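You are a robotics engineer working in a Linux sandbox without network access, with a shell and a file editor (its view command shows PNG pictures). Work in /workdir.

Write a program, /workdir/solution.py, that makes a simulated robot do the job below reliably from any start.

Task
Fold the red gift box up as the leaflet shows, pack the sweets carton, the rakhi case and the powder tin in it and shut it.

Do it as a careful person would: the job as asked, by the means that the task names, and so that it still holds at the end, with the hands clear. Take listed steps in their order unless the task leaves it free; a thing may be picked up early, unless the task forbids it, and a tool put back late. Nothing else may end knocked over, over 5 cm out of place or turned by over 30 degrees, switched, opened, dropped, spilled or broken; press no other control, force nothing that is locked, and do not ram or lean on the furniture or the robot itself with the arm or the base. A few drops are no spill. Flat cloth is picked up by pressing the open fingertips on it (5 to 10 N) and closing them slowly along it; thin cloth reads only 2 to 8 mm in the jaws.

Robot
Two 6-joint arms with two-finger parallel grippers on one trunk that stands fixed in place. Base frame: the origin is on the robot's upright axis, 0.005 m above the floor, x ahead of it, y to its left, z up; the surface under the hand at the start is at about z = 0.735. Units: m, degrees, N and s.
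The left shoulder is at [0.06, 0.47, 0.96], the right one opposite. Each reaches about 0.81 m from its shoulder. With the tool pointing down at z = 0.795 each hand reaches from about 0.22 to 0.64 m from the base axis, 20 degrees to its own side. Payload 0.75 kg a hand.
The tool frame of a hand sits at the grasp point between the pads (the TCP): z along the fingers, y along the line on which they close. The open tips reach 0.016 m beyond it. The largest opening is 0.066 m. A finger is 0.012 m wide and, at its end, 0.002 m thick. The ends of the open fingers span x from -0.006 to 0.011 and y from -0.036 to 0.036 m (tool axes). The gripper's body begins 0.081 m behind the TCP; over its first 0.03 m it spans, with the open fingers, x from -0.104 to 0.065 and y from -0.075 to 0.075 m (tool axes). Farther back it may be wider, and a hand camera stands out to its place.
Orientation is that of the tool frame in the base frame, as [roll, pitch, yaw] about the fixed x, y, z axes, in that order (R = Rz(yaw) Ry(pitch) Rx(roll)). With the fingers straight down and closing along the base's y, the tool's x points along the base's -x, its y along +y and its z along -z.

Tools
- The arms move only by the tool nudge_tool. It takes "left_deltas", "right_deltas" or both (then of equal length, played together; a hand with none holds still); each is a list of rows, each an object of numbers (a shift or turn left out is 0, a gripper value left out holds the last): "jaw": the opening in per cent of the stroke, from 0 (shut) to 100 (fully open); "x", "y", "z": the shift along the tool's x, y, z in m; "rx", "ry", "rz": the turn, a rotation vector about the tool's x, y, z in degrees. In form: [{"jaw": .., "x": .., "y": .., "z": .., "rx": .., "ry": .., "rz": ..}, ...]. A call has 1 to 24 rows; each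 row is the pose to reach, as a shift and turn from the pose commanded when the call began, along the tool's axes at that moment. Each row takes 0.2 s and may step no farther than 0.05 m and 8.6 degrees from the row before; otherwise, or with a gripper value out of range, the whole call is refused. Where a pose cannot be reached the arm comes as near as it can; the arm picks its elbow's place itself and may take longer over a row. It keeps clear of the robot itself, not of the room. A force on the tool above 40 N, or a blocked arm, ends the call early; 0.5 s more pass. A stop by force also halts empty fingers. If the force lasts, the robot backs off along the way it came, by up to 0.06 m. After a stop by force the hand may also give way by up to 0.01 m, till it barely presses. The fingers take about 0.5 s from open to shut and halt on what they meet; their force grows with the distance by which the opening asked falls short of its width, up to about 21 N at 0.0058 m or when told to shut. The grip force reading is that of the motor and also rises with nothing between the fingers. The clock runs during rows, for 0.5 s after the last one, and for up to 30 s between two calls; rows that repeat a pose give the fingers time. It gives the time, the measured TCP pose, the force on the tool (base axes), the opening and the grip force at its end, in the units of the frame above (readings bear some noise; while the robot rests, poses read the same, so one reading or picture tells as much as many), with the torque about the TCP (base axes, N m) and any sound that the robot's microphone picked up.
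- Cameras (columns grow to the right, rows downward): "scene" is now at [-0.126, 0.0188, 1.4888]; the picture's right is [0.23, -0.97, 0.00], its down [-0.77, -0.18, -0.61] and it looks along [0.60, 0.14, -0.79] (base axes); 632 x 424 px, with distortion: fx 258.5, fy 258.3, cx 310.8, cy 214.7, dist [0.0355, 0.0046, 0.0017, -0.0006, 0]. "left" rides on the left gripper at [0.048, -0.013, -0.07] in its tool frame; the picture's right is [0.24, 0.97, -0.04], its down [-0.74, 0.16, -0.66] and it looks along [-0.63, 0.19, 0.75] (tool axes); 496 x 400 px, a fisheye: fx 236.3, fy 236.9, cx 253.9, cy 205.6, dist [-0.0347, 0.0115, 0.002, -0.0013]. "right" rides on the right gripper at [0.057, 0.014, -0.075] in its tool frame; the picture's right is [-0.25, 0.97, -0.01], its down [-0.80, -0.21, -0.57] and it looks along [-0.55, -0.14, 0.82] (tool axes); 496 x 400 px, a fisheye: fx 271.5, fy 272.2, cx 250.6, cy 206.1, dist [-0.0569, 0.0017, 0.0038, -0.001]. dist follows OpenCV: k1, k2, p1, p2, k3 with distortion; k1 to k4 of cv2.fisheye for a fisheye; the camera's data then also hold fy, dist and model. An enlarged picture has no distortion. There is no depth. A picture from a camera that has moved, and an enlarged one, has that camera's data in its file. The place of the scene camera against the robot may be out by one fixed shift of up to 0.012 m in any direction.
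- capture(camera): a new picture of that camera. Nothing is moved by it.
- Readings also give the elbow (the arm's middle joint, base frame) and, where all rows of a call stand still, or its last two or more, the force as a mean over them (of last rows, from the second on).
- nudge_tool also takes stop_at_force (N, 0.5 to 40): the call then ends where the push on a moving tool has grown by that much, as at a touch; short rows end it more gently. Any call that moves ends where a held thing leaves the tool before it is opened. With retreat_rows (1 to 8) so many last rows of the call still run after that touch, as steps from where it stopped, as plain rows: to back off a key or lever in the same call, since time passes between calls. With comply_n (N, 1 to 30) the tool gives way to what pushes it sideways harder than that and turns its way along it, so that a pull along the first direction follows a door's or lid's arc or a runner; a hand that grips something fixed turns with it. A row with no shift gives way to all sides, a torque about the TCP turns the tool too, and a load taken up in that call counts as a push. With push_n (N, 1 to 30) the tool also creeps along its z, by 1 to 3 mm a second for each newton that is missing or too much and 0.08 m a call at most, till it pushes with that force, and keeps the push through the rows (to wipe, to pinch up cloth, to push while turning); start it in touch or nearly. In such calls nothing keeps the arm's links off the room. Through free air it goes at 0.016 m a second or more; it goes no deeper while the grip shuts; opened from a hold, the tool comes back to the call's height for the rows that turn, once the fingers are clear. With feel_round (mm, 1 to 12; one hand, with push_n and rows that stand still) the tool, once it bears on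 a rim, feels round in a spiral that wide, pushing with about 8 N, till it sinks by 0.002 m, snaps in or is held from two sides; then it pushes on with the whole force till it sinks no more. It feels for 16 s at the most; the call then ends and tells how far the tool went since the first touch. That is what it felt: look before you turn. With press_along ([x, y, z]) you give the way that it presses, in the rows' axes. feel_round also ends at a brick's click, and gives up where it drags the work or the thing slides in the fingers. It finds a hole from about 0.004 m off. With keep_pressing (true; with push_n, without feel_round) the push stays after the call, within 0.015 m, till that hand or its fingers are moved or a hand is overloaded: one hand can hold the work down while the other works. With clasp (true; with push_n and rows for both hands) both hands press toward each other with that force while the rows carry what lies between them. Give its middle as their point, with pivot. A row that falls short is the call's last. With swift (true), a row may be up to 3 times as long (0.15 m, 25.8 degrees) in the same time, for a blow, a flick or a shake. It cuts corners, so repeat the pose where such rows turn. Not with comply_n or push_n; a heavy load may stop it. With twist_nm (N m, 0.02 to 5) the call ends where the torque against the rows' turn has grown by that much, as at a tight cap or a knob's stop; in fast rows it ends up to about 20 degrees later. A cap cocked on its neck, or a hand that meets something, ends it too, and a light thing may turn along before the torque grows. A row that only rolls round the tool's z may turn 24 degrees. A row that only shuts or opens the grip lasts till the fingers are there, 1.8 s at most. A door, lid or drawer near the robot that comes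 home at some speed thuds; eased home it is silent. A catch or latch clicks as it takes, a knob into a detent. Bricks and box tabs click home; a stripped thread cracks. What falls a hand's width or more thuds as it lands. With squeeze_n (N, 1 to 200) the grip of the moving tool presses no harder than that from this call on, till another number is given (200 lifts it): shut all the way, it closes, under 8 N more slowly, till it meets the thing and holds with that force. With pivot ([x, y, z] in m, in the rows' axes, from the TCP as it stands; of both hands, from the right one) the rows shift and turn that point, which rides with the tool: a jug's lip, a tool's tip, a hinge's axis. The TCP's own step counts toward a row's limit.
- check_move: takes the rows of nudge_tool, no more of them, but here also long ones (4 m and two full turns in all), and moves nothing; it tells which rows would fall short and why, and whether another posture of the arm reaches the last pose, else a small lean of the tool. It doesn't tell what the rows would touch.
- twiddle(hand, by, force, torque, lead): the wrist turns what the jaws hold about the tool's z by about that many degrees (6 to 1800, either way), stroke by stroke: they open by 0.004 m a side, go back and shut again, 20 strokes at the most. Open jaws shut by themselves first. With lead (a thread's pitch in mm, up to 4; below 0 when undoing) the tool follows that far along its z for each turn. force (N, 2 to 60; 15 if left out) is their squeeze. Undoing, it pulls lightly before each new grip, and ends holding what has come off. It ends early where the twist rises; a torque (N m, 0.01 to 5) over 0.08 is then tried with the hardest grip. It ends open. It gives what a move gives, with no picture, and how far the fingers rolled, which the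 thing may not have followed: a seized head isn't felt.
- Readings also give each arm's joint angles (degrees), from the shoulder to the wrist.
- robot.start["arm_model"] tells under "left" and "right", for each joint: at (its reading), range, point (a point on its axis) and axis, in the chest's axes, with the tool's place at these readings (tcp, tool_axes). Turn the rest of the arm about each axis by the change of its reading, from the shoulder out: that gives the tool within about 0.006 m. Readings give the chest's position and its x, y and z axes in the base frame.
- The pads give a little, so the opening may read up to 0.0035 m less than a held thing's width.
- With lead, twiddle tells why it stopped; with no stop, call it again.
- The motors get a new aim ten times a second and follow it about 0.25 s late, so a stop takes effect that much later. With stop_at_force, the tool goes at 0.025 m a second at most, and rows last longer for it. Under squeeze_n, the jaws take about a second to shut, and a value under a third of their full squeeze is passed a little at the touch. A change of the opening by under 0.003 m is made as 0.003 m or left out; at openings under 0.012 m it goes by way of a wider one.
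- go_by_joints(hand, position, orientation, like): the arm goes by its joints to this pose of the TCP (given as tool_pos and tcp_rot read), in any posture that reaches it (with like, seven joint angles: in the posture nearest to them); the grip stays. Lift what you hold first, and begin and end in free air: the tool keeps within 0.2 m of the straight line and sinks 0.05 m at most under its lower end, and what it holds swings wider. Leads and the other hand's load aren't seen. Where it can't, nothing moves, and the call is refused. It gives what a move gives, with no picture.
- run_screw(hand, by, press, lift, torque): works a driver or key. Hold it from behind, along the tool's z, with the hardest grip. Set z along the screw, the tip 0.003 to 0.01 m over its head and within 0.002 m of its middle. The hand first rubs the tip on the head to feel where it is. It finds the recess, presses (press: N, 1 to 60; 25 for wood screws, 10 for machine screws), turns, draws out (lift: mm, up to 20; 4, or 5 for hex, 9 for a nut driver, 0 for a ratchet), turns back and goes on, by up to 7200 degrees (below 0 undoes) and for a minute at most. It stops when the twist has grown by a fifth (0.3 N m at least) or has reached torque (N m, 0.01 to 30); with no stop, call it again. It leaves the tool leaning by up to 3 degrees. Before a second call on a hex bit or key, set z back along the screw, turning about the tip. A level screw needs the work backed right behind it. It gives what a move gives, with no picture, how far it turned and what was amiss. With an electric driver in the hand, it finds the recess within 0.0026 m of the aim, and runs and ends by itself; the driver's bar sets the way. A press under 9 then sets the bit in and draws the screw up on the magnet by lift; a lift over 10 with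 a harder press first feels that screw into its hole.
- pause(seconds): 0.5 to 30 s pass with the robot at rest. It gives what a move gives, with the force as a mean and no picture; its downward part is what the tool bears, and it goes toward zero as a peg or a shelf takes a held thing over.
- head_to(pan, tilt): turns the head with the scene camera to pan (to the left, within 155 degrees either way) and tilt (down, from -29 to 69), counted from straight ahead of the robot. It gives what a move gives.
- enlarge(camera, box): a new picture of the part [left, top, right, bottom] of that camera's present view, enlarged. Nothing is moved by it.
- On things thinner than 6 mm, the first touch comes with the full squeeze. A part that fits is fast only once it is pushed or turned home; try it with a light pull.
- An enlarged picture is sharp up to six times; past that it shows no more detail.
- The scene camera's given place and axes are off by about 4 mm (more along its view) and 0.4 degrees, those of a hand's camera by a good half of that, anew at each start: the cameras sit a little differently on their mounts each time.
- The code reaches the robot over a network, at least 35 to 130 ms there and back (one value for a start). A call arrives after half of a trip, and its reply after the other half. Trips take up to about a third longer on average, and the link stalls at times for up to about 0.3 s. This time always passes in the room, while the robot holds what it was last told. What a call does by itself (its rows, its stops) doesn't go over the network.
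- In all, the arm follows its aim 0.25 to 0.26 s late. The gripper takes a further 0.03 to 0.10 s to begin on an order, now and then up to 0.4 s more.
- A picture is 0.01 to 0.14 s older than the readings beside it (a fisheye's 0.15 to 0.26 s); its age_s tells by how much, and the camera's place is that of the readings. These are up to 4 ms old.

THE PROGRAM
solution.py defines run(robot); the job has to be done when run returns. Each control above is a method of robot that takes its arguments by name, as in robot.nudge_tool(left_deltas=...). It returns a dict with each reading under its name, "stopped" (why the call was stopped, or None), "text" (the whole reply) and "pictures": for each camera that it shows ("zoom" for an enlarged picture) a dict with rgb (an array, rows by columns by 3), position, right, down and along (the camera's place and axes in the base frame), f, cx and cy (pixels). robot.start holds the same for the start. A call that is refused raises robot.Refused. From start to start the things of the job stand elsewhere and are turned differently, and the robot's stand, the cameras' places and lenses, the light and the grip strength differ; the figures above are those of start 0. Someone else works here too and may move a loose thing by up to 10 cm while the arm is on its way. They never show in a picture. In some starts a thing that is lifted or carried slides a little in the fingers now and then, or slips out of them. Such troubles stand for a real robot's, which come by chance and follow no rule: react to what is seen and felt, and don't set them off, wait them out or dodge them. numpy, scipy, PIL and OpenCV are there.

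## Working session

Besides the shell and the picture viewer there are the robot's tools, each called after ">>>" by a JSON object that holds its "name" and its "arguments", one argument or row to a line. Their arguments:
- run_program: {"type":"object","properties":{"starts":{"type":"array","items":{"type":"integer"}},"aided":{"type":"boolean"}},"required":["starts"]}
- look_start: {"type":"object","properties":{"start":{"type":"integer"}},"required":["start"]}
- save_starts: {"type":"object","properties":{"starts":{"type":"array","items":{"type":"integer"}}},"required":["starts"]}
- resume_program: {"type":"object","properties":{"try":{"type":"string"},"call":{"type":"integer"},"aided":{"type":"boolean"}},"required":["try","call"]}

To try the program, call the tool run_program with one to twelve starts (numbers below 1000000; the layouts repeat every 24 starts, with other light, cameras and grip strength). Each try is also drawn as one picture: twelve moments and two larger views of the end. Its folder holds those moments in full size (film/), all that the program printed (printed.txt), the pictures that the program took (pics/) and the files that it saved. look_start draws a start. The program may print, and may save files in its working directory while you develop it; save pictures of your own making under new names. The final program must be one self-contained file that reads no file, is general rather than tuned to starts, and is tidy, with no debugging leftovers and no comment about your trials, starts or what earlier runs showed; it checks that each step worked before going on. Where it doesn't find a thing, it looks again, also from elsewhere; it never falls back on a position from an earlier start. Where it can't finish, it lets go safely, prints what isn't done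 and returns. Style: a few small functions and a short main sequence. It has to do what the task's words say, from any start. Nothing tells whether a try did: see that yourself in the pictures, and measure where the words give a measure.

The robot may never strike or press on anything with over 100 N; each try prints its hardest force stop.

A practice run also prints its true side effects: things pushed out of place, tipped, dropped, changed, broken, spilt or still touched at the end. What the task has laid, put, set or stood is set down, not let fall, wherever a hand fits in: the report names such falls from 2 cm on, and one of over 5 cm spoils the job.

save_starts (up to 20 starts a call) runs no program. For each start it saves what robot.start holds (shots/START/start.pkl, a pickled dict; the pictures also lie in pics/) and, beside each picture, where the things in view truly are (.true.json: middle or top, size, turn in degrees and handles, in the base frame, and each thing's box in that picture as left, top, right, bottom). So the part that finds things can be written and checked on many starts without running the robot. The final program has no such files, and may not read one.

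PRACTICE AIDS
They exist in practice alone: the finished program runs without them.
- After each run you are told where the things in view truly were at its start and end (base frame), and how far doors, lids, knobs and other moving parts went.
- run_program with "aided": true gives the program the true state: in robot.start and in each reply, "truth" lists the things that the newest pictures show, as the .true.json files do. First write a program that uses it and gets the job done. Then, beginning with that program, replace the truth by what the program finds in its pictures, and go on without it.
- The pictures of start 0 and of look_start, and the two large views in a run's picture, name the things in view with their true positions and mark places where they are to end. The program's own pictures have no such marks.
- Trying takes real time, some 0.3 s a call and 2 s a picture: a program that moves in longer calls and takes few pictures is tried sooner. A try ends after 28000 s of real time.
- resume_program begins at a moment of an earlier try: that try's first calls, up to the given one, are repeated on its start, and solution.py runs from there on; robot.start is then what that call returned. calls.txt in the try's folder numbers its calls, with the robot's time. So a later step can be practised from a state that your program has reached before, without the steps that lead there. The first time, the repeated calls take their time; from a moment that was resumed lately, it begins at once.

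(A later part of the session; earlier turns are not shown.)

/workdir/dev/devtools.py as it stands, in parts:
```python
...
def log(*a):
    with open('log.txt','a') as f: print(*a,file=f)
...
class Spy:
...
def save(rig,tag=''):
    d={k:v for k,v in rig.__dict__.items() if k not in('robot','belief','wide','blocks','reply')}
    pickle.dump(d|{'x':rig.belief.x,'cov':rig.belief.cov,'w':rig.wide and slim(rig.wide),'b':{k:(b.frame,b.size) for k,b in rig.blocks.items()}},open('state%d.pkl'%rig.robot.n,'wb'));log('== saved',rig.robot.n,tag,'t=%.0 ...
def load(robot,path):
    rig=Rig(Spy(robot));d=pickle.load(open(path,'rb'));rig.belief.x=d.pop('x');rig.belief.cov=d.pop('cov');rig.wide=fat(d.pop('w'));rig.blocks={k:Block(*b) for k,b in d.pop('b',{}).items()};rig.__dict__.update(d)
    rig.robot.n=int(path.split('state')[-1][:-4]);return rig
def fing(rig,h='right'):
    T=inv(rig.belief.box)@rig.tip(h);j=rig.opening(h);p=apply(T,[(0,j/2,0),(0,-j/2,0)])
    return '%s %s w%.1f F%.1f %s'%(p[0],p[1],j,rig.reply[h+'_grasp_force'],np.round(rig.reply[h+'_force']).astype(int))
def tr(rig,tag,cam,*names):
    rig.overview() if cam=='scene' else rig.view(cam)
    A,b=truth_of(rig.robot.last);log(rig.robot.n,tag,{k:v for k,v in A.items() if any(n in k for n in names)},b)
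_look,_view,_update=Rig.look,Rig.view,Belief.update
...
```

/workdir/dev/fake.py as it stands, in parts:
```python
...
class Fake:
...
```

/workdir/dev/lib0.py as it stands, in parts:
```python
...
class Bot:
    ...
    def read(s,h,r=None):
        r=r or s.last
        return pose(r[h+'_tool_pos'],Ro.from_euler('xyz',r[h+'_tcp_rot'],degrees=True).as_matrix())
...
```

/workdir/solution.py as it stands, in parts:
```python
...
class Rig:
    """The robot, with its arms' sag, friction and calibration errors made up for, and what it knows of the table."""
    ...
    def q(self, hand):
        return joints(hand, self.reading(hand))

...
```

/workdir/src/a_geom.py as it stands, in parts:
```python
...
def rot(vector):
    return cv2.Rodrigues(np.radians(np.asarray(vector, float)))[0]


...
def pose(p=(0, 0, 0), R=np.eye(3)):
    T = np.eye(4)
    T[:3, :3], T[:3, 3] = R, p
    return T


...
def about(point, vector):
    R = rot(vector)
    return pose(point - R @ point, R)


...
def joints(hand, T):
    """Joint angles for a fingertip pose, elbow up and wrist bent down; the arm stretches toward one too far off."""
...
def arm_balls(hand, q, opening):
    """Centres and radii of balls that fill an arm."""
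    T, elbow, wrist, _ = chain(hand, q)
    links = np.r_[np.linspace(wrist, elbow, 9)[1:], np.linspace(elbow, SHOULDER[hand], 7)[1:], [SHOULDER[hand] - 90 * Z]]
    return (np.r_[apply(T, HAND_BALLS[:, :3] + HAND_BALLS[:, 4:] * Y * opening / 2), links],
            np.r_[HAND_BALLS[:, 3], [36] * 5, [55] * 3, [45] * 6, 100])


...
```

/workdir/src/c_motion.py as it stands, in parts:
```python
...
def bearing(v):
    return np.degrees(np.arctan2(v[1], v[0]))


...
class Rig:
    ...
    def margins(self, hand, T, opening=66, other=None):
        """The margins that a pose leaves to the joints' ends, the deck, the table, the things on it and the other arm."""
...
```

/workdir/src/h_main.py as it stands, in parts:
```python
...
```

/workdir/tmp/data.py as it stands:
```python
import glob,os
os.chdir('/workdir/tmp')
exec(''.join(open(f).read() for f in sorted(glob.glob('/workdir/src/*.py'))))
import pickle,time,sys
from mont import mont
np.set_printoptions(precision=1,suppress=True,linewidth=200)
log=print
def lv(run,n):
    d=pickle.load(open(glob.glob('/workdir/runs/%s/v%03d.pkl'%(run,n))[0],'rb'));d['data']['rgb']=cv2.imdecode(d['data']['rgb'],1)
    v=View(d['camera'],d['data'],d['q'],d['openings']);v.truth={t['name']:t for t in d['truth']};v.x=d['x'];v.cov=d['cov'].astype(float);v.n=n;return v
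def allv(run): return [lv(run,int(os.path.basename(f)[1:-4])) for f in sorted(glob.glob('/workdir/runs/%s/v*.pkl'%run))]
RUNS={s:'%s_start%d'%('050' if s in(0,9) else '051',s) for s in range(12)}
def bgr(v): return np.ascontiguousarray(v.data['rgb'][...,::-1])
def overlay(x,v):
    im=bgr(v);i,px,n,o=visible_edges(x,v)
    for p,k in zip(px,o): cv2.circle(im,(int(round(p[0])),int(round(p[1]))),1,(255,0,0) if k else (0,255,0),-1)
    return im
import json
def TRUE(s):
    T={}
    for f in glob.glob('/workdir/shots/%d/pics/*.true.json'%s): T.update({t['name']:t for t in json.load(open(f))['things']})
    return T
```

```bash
    rig.move(hand, raised(start, 24), jaw=min(66, width + 3 * FINGER_GAP))
    rig.settle(hand)
    rig.move(hand, start, step=6)
    require(abs(rig.grip(hand, 0, 7) - width) < 7, f"the fingers missed the {name}")
    try:
        carry(rig, name, hand, end)
    except Failed:
        if abs(rig.grip(hand, 0, 7) - width) < 7:
            carry(rig, name, hand, start)
        raise
    rig.grip(hand, min(66, width + 2 * FINGER_GAP), 7)
    rig.move(hand, raised(end, 70), step=15, rest=1)
    rig.blocks[name] = Block(end @ inv(start) @ frame, seen.size)


def in_slot(rig, name):
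    return norm(apply(inv(rig.belief.box), rig.blocks[name].frame[:3, 3]) - SLOTS[name]) < 12


def look_into_box(rig, names):
    """Whether the right hand's camera shows gifts in the box."""
    approach(rig, "right", best_way(rig, LOOKING_IN)[0], 66)
    view = rig.view("right")
    return all([sight(rig, name, view, apply(rig.belief.box, Z * CARD), 60) for name in names])


LOOKING_IN = Need("right", 66, [[pose((0, 0, 100), attitude(azimuth, 0))] for azimuth in (90, 0)])
PACKING = Need("right", 66, [[pose(slot, attitude(0, 0)) for slot in SLOTS.values()]])


def pack(rig, name):
    """Bring a gift into its slot, by way of a place between the hands if no one hold will do."""
    make_room(rig, PACKING)
    for _ in range(4):
        if not look_into_box(rig, [name]):
            find_gift(rig, name)
        if in_slot(rig, name):
            return
        move_gift(rig, name, *plan_transfer(rig, name, rig.belief.box @ pose(SLOTS[name])))
    raise Failed(f"the {name} isn't in its place")

E
cat > src/h_main.py <<'E'

# ---------------------------------------------------------------- the job

STEPS = [("find the box and the gifts", survey, []),
         ("raise the sides", raise_sides, list(SIDES)),
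         ("bring the box between the hands", bring_in_left, []),
         ("turn the front ears in", lambda rig: turn_ears(rig, "front", ON_INNER_WALL), ["far front ear", "near front ear"]),
         ("raise and lock the front wall", lock_front, ["front", "inner", "front", "inner"]),
         ("turn the back ears in", lambda rig: turn_ears(rig, "back", ON_RIM), ["far back ear", "near back ear"]),
         ("raise the back wall and crease the lid", crease_lid, ["back", "lid", "flap", *WING_GRIPS]),
         *[(f"pack the {name}", partial(pack, name=name), []) for name in GIFTS],
         ("shut the lid", shut, ["back", "lid", "flap", *WING_GRIPS])]


def let_go(rig):
    """Open the jaws a little, draw both hands back and park them."""
    for hand in HANDS:
        for _ in range(3):
            with suppress(Failed, rig.robot.Refused):
                if norm((rig.aimed(hand) - PARK[hand])[:3, 3]) > 60:
                    rig.grip(hand, rig.opening(hand) + 10 * (rig.opening(hand) > 0.4))
                    rig.withdraw(hand, 40)
                    rig.park(hand)
                rig.home(hand)
                break


def attempt(rig, step, creases):
    """Do a step; after a mishap let go, look at the creases that it works on, and try again. Returns the last complaint, if any."""
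    complaint = None
    for _ in range(5):
        try:
            if complaint and rig.table is not None:
                rig.belief.expect("pitch", 0, 0.01)
                for name in creases:
                    rig.belief.expect(name, rig.belief.angles[name], 15)
                rig.look(doubts=creases, shift=10)
            return step(rig)
        except (Failed, rig.robot.Refused) as mishap:
            complaint = str(mishap)
            let_go(rig)
    return complaint


def run(robot):
    rig = Rig(robot)
    for k, (_, step, creases) in enumerate(STEPS):
        if complaint := attempt(rig, step, creases):
            print(f"Stopped because {complaint}. Not done:", "; ".join(what for what, _, _ in STEPS[k:]))
            return
    let_go(rig)
    print("The box is folded, packed and shut.")
E
python3 - <<'E'
p='src/a_geom.py';s=open(p).read()
s=s.replace('from itertools import product','from contextlib import suppress\nfrom functools import partial\nfrom itertools import product')
open(p,'w').write(s)
p='src/c_motion.py';s=open(p).read()
s=s.replace("self.wide, self.table, self.blocks = None, None, {}","self.wide, self.table, self.blocks, self.heard = None, None, {}, \"\"")
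s=s.replace('''            if self.reply["stopped"] or "out''','''            self.heard += "".join(line for line in self.reply["text"].splitlines() if "heard" in line)
            if self.reply["stopped"] or "out''')
i=s.index('    def travel(');j=s.index('    def settle(')
s=s[:i]+'''    def across(self, hand, start, end, step=1000):
        """Poses along a straight line, turning the way that the joints allow."""
        first, last = joints(hand, start), joints(hand, end)
        n = int(max(abs(last - first).max() / 30, norm((end - start)[:3, 3]) / step))
        return [pose((start + t * (end - start))[:3, 3], chain(hand, first + t * (last - first))[0][:3, :3])
                for t in np.linspace(0, 1, n + 2)]

    def travel(self, hand, T, **options):
        """Go up, across and down to a pose."""
        start, end = (raised(P, max(0, self.clear_height() - P[2, 3])) for P in (self.aimed(hand), T))
        self.move(hand, *self.across(hand, start, end), T, step=40, **options)

'''+s[j:]
s=s.replace('def bearing(v):','def raised(T, height):\n    return pose(Z * height) @ T\n\n\ndef bearing(v):')
open(p,'w').write(s)
p='src/e_work.py';s=open(p).read()
s=s.replace('def raised(T, height):\n    return pose(Z * height) @ T\n\n\n','');open(p,'w').write(s)
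E
cat > dev/fake.py <<'E'
"""Dry run: a perfect robot without physics or pictures, to check reach and margins. usage: fake.py layouts..."""
import sys,traceback
sys.path.insert(0,'/workdir/tmp');exec(open('/workdir/tmp/data.py').read())
WHY=['q2lo','q1','q2hi','q4','q35','reach','table','deck']
def layout(s):
    f='/workdir/tmp/layout%d.pkl'%s
    if not os.path.exists(f):
        V=allv(RUNS[s]);x=V[-1].x;v=V[0];B={'leaflet':find_leaflet(x,v)}
        for n,k in GIFTS.items(): B[n]=refine(x,v,k,spot(x,v,k,np.array([500,0,x[2]+9]),450))[0]
        B['board']=spot(x,v,BOARD,B['rakhi case'].frame[:3,3]-9*Z,90)
        pickle.dump((x,{k:(b.frame,b.size) for k,b in B.items()}),open(f,'wb'))
    x,B=pickle.load(open(f,'rb'));return x,{k:Block(*b) for k,b in B.items()}
class Fake:
    class Refused(Exception): pass
    start=pickle.load(open('/workdir/shots/0/start.pkl','rb'))
def send(rig,hand,rows,**o):
    T=chain(hand,rig.aim[hand])[0]@pose(-TCP_TO_TIP);r=rig.reply
    r[hand+'_tool_pos']=T[:3,3]/1000;r[hand+'_tcp_rot']=Rotation.from_matrix(T[:3,:3]).as_euler('xyz',degrees=True)
    other=rig.other_arm(hand);m=[];names=[f.name for f in traceback.extract_stack()[2:-1] if f.name not in('follow','move','<lambda>')]
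    for C,j in rows:
        if j is not None: r[hand+'_grip_width']=max(j,1.4,rig.blocks[rig.gift].size[1] if 'move_gift' in names else 0)/1000
        q=joints(hand,C);q=q+sag_and_friction(hand,q,rig.push[hand])[0];T=true_tip(rig.belief.x,hand,q)
        m.append(min(zip(rig.margins(hand,T,rig.opening(hand),other),WHY+list(rig.blocks)+['arm'])))
        if 'travel' in names or 'move_gift' in names:
            c,rad=arm_balls(hand,joints(hand,T),rig.opening(hand));m.append((min((b.distance(c)-rad).min() for b in obstacles(rig,'')[:14])+4,'BOX'))
    if min(m)[0]<LIM:
        k=(hand[0],min(m)[1],'/'.join(names[-3:]));TIGHT[k]=min(TIGHT.get(k,99),round(min(m)[0]))
    rig.command[hand]=rows[-1][0];rig.t+=len(rows)*.2+.6;rig.heard='click click'
Rig.send=send;Rig.look=lambda *a,**k:1;Rig.wait=lambda r,s:setattr(r,'t',r.t+s);Rig.view=lambda *a,**k:None
Rig.home=lambda r,h:(r.restart(h,PARK[h]),r.aim.update({h:joints(h,PARK[h])}),r.send(h,[(PARK[h],None)]))
def calibrate(rig,hand):
    for p in LOOKOUTS[hand]: rig.travel(hand,lookout(rig,hand,*p),jaw=66,rest=2)
    rig.park(hand)
def sight(rig,name,view,point,reach): rig.gift=name;return norm(rig.blocks[name].frame[:3,3]-point)<reach
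find_gift=lambda *a:0
_s,_mg=slide,move_gift
def slide(rig,goal,g): _s(rig,goal,g);OUT.append('%s>%s'%(traceback.extract_stack()[-3].name,rig.belief.x[[0,1,5]].round().astype(int)))
def move_gift(rig,n,h,a,b): _mg(rig,n,h,a,b);OUT.append('%s:%s%.0f%s'%(n[-4:],h[0],np.degrees(np.arccos(-a[2,2]*.99999)),'' if in_slot(rig,n) else b[:2,3].round().astype(int)))
LIM=4
def dry(tag,x,B):
    global TIGHT,OUT
    TIGHT={};OUT=[];rig=Rig(Fake());rig.reply=dict(rig.reply);rig.t=0;rig.belief.x=x;rig.blocks=B;t=time.time()
    rig.table=cv2.convexHull(np.float32(np.r_[edges_in_space(x)[0],B['board'].footprint(),B['leaflet'].footprint()][:,:2]))
    OUT.append(str(x[[0,1,5]].round().astype(int)))
    for h in HANDS: rig.home(h)
    calibrate(rig,'right')
    try:
        for w,step,_ in STEPS[1:]: step(rig)
    except Failed as e: OUT.append('FAILED %s'%e)
    print(tag,*OUT,'t=%.0f cpu=%.0f'%(rig.t,time.time()-t));print('    ','; '.join('%s %s %s %d'%(*k,v) for k,v in TIGHT.items()),flush=True)
if __name__=='__main__':
    for s in sys.argv[1:]: dry(s,*layout(int(s)))
E
export OMP_NUM_THREADS=1; python3 dev/fake.py 0 9
```

```text
0 [ 388 -143   10] raise_sides>[ 406 -165   10] bring_in_left>[ 385 -212    0] raise_back>[ 356 -257   12] rton:l0[300 -40] rton:r0 case:l0[280 -20] case:r0  tin:l0[280  20]  tin:r0 shut>[ 376 -252   12] t=851 cpu=20
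     r q2lo bend/crease/withdraw 4; r q2lo bend/approach/travel 4; l q35 lock_front/approach/travel -14; l q35 lock_front -14; r arm lock_front -1; l arm lock_front 2; l arm lock_front/latch/press -1; l arm lock_front/latch 2; l BOX turn_ears/park/travel 0; r q4 bend/approach/travel -5; l BOX crease_lid/park/travel 1; l q2lo move_gift/park/travel -30; l q2lo move_gift/move_gift/travel -30
9 [ 403 -357  -12] bring_in_left>[ 412 -271    0] lock_front>[ 414 -237    1] turn_ears>[ 396 -243  -11] raise_back>[ 389 -268    5] rton:l12[500 100] rton:r40[ 540 -200] rton:r0 case:r25  tin:r12 shut>[ 396 -263    5] t=823 cpu=19
     r q4 calibrate/travel -7; r q4 calibrate/park/travel 0; r q4 turn_ears/bend/crease 0; l q35 lock_front/approach/travel -7; l q35 lock_front -9; r arm lock_front -2; l arm lock_front 1; l q4 lock_front/latch/press 1; l q4 lock_front/latch 1; l BOX lock_front/park/travel 3; l BOX turn_ears/park/travel 0; r q2lo bend/approach/travel -18; r q35 crease_lid/bend 0; r q35 crease_lid/bend/grip 3; r q35 crease_lid/bend/crease 3; l BOX crease_lid/park/travel 1; l q2lo move_gift/move_gift/travel -6; r q1 move_gift/move_gift/travel -18; r q1 pack/move_gift/move_gift -47; r q1 move_gift/move_gift/grip -47; r q1 move_gift/move_gift/carry -28; r q2lo move_gift/move_gift/travel 0; l q2lo press/approach/travel 0
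```

```bash
cd /workdir; cat > dev/e1.py <<'E'
RESUME,LASTSTEP,TRIES=None,99,1
_let,_grip,_slide,_wait=let_go,Rig.grip,slide,Rig.wait
def let_go(rig):
    import sys
    e=sys.exc_info()
    if e[1]:
        log('MISHAP',e[1],[f.name for f in traceback.extract_tb(e[2])][1:]);MIS.append(1);save(rig,'mishap')
        if len(MIS)>=TRIES: tr(rig,'end','scene','');raise StopIteration
    _let(rig)
MIS=[]
def grip2(rig,h,w,*a):
    r=_grip(rig,h,w,*a);c=traceback.extract_stack()[-2].name
    if w==0 or c in('latch','lock_front'): log(' grip',c,h[0],w,fing(rig,h))
    if c in('latch','lock_front'): tr(rig,'',h,'front','rim','inner')
    return r
def slide(rig,g,*a): log(' slide',g[:2,3],'%.0f'%bearing(g[:3,0]));_slide(rig,g,*a)
Rig.grip=grip2
def run(robot):
    rig=load(robot,'/workdir/runs/%s/state%d.pkl'%RESUME[:2]) if RESUME else Rig(Spy(robot))
    with suppress(StopIteration):
        for k,(w,step,creases) in list(enumerate(STEPS))[RESUME[2] if RESUME else 0:LASTSTEP+1]:
            if c:=attempt(rig,step,creases): print('stopped',w,c);return
            save(rig,'next step %d'%(k+1))
        let_go(rig);tr(rig,'end','scene','')
E
sed -i "s/log(rig.robot.n,tag,{k:v for k,v in A.items() if any(n in k for n in names)},b)/log('  ',rig.robot.n,tag,{k:round(A[k]) for k in CREASES if k in A and (k in names or names==('',))},b)/" dev/devtools.py
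cat > tmp/q.py <<'E'
__name__='x';exec(open('/workdir/dev/fake.py').read())
x,B=layout(0);rig=Rig(Fake());x[20:]=0;rig.belief.x=x
def show(tag,need,box,other=None):
    for i,way in enumerate(need.ways):
        for f,F in enumerate(FLIPS):
            m=np.min([rig.margins(need.hand,box@T@F,need.opening,other) for T in way],0);print(tag,i,f,*['%s %.0f'%(w,v) for w,v in zip(WHY+['arm'],m) if v<25],'|',joints(need.hand,box@way[-1]@F).round())
def balls(h,box,Ts,w): return [np.concatenate(p) for p in zip(*[arm_balls(h,joints(h,box@T),w) for T in Ts])]
E
cat > tmp/q1.py <<'E'
exec(open('/workdir/tmp/q.py').read())
box=pose((385,-212,740))
show('clamp',CLAMPING,box)
for f in (0,1):
    o=balls('right',box,[T@FLIPS[f] for T in CLAMPING.ways[0]],34);show('roll R%d'%f,ROLLING,box,o)
    o=balls('right',box,[CLAMPING.ways[0][1]@FLIPS[f]],8);show('crest R%d'%f,ON_CREST,box,o)
show('take',TAKING_INNER_WALL,box)
E
python3 tmp/q1.py
```

```text
clamp 0 0 | [40. 44. 80.  0. 56. 40.]
clamp 0 1 | [  40.   43.   81.    0.   56. -140.]
roll R0 0 0 arm -21 | [-61.  56.  59. -35.  34. -37.]
roll R0 0 1 q35 7 arm 2 | [-61.  56.  60. -35.  33. 143.]
crest R0 0 0 arm -14 | [-59.  54.  67. -57.  27. -15.]
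crest R0 0 1 q4 25 q35 0 arm 3 | [-60.  54.  68. -57.  26. 166.]
crest R0 1 0 arm -45 | [-55.  62.  51. -56.  49. -17.]
crest R0 1 1 q35 2 arm -14 | [-56.  61.  53. -57.  48. 164.]
crest R0 2 0 q4 -15 arm 20 | [-65.  51.  74. -38.   7. -35.]
crest R0 2 1 q4 -16 q35 23 deck 10 arm 23 | [-65.  51.  75. -37.   6. 143.]
roll R1 0 0 arm -35 | [-61.  56.  59. -35.  34. -37.]
roll R1 0 1 q35 7 arm -35 | [-61.  56.  60. -35.  33. 143.]
crest R1 0 0 arm -18 | [-59.  54.  67. -57.  27. -15.]
crest R1 0 1 q4 25 q35 0 arm -18 | [-60.  54.  68. -57.  26. 166.]
crest R1 1 0 arm -45 | [-55.  62.  51. -56.  49. -17.]
crest R1 1 1 q35 2 arm -28 | [-56.  61.  53. -57.  48. 164.]
crest R1 2 0 q4 -15 arm -4 | [-65.  51.  74. -38.   7. -35.]
crest R1 2 1 q4 -16 q35 23 deck 10 arm -4 | [-65.  51.  75. -37.   6. 143.]
take 0 0 q4 24 | [-57.  45.  76. -42.  32. -27.]
take 0 1 q4 22 q35 -12 | [-58.  44.  77. -42.  31. 153.]
```

```bash
cd /workdir; cat > tmp/q1.py <<'E'
exec(open('/workdir/tmp/q.py').read())
for box in pose((385,-212,740)),pose((400,-150,740)),pose((385,-230,740),rot(-Z*15)):
    print(box[:2,3])
    sh=pose(X*6)
    o=balls('right',box,[sh@T for T in CLAMPING.ways[0]],34);show('roll',ROLLING._replace(ways=[[pose(-8*X)@about(np.array([-55,70,0]),Z*a)@T for T in ROLLING.ways[0]] for a in(0,12,24)]),box,o)
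    o=balls('right',box,[sh@pose(Y*10)@CLAMPING.ways[0][1]],8);show('crest',ON_CREST._replace(ways=[[pose(-8*X)@about(np.array([-55,75,0]),Z*a)@T for T in ON_CREST.ways[0]] for a in(0,12,24)]),box,o)
E
python3 tmp/q1.py | grep -v ' 1 q35 -'
```

```text
[ 385. -212.]
roll 0 0 arm -12 | [-61.  55.  61. -35.  33. -37.]
roll 0 1 q35 7 arm 8 | [-62.  55.  62. -35.  32. 143.]
roll 1 0 q4 6 arm 11 | [-64.  53.  65. -23.  24. -58.]
roll 1 1 q4 5 arm 17 | [-64.  53.  66. -22.  24. 121.]
roll 2 0 q4 -4 arm 19 | [-67.  52.  67.   1.  21. -92.]
roll 2 1 q4 -4 arm 19 | [-67.  52.  67.   2.  21.  87.]
crest 0 0 q4 24 arm -13 | [-60.  53.  68. -58.  26. -14.]
crest 0 1 q4 23 q35 -0 arm 6 | [-61.  53.  69. -58.  25. 166.]
crest 1 0 q4 0 arm 11 | [-63.  51.  73. -51.  14. -30.]
crest 1 1 q4 -1 q35 17 arm 20 | [-64.  51.  73. -51.  14. 149.]
crest 2 0 q4 -13 | [-67.  50.  74.   3.   7. -94.]
crest 2 1 q4 -13 deck 21 | [-67.  50.  74.   7.   7.  83.]
[ 400. -150.]
roll 0 0 arm -12 | [-56.  47.  78. -48.  29. -19.]
roll 1 0 q4 4 arm 11 | [-59.  45.  82. -41.  19. -36.]
roll 1 1 q4 3 q35 1 arm 17 | [-60.  44.  83. -40.  18. 143.]
roll 2 0 q4 -16 arm 19 | [-62.  44.  84. -12.  12. -76.]
roll 2 1 q4 -17 arm 19 | [-63.  44.  84. -10.  12. 102.]
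crest 0 0 q4 25 arm -13 | [-55.  46.  84. -73.  26.   7.]
crest 0 1 q4 24 q35 -6 arm 6 | [ -56.   45.   85.  -74.   26. -172.]
crest 1 0 q4 1 arm 11 | [-58.  44.  88. -83.  15.   7.]
crest 1 1 q4 0 q35 -6 arm 20 | [ -59.   43.   89.  -85.   14. -172.]
crest 2 0 q4 -21 | [ -62.   43.   90. -108.    3.   21.]
crest 2 1 q4 -22 q35 11 | [ -62.   43.   91. -112.    3. -155.]
[ 385. -230.]
roll 0 0 q2lo 13 q1 15 arm -12 | [-57.  65.  41. -38.  51. -24.]
roll 0 1 q2lo 17 q1 21 q35 -4 arm 8 | [-57.  64.  44. -38.  50. 157.]
roll 1 0 arm 11 | [-59.  59.  52. -35.  39. -34.]
roll 1 1 q35 5 arm 17 | [-60.  59.  54. -35.  38. 146.]
roll 2 0 q4 17 arm 19 | [-62.  56.  59. -26.  29. -52.]
roll 2 1 q4 15 q35 22 arm 19 | [-62.  56.  59. -26.  29. 128.]
crest 0 0 arm -13 | [-56.  62.  50. -52.  46. -10.]
crest 1 0 arm 11 | [-58.  57.  60. -54.  32. -16.]
crest 1 1 q35 1 arm 20 | [-58.  56.  62. -54.  31. 165.]
crest 2 0 q4 12 | [-61.  54.  67. -49.  20. -28.]
crest 2 1 q4 11 q35 14 | [-61.  54.  67. -50.  19. 152.]
```

```bash
cd /workdir && ls && wc -l src/*.py dev/*.py
```

```text
dev
lg
mk
old
pics
runs
shots
solution.py
src
start0
tmp
  216 src/a_geom.py
  244 src/b_vision.py
   83 src/b_wares.py
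  231 src/c_motion.py
   95 src/d_survey.py
  133 src/e_work.py
  320 src/f_fold.py
  132 src/g_pack.py
   52 src/h_main.py
   54 dev/devtools.py
   24 dev/e1.py
   20 dev/e2.py
   23 dev/e3.py
   16 dev/e4.py
   52 dev/fake.py
   25 dev/kin0.py
   50 dev/lib0.py
   23 dev/shut049.py
   47 dev/vis0.py
 1840 total
```

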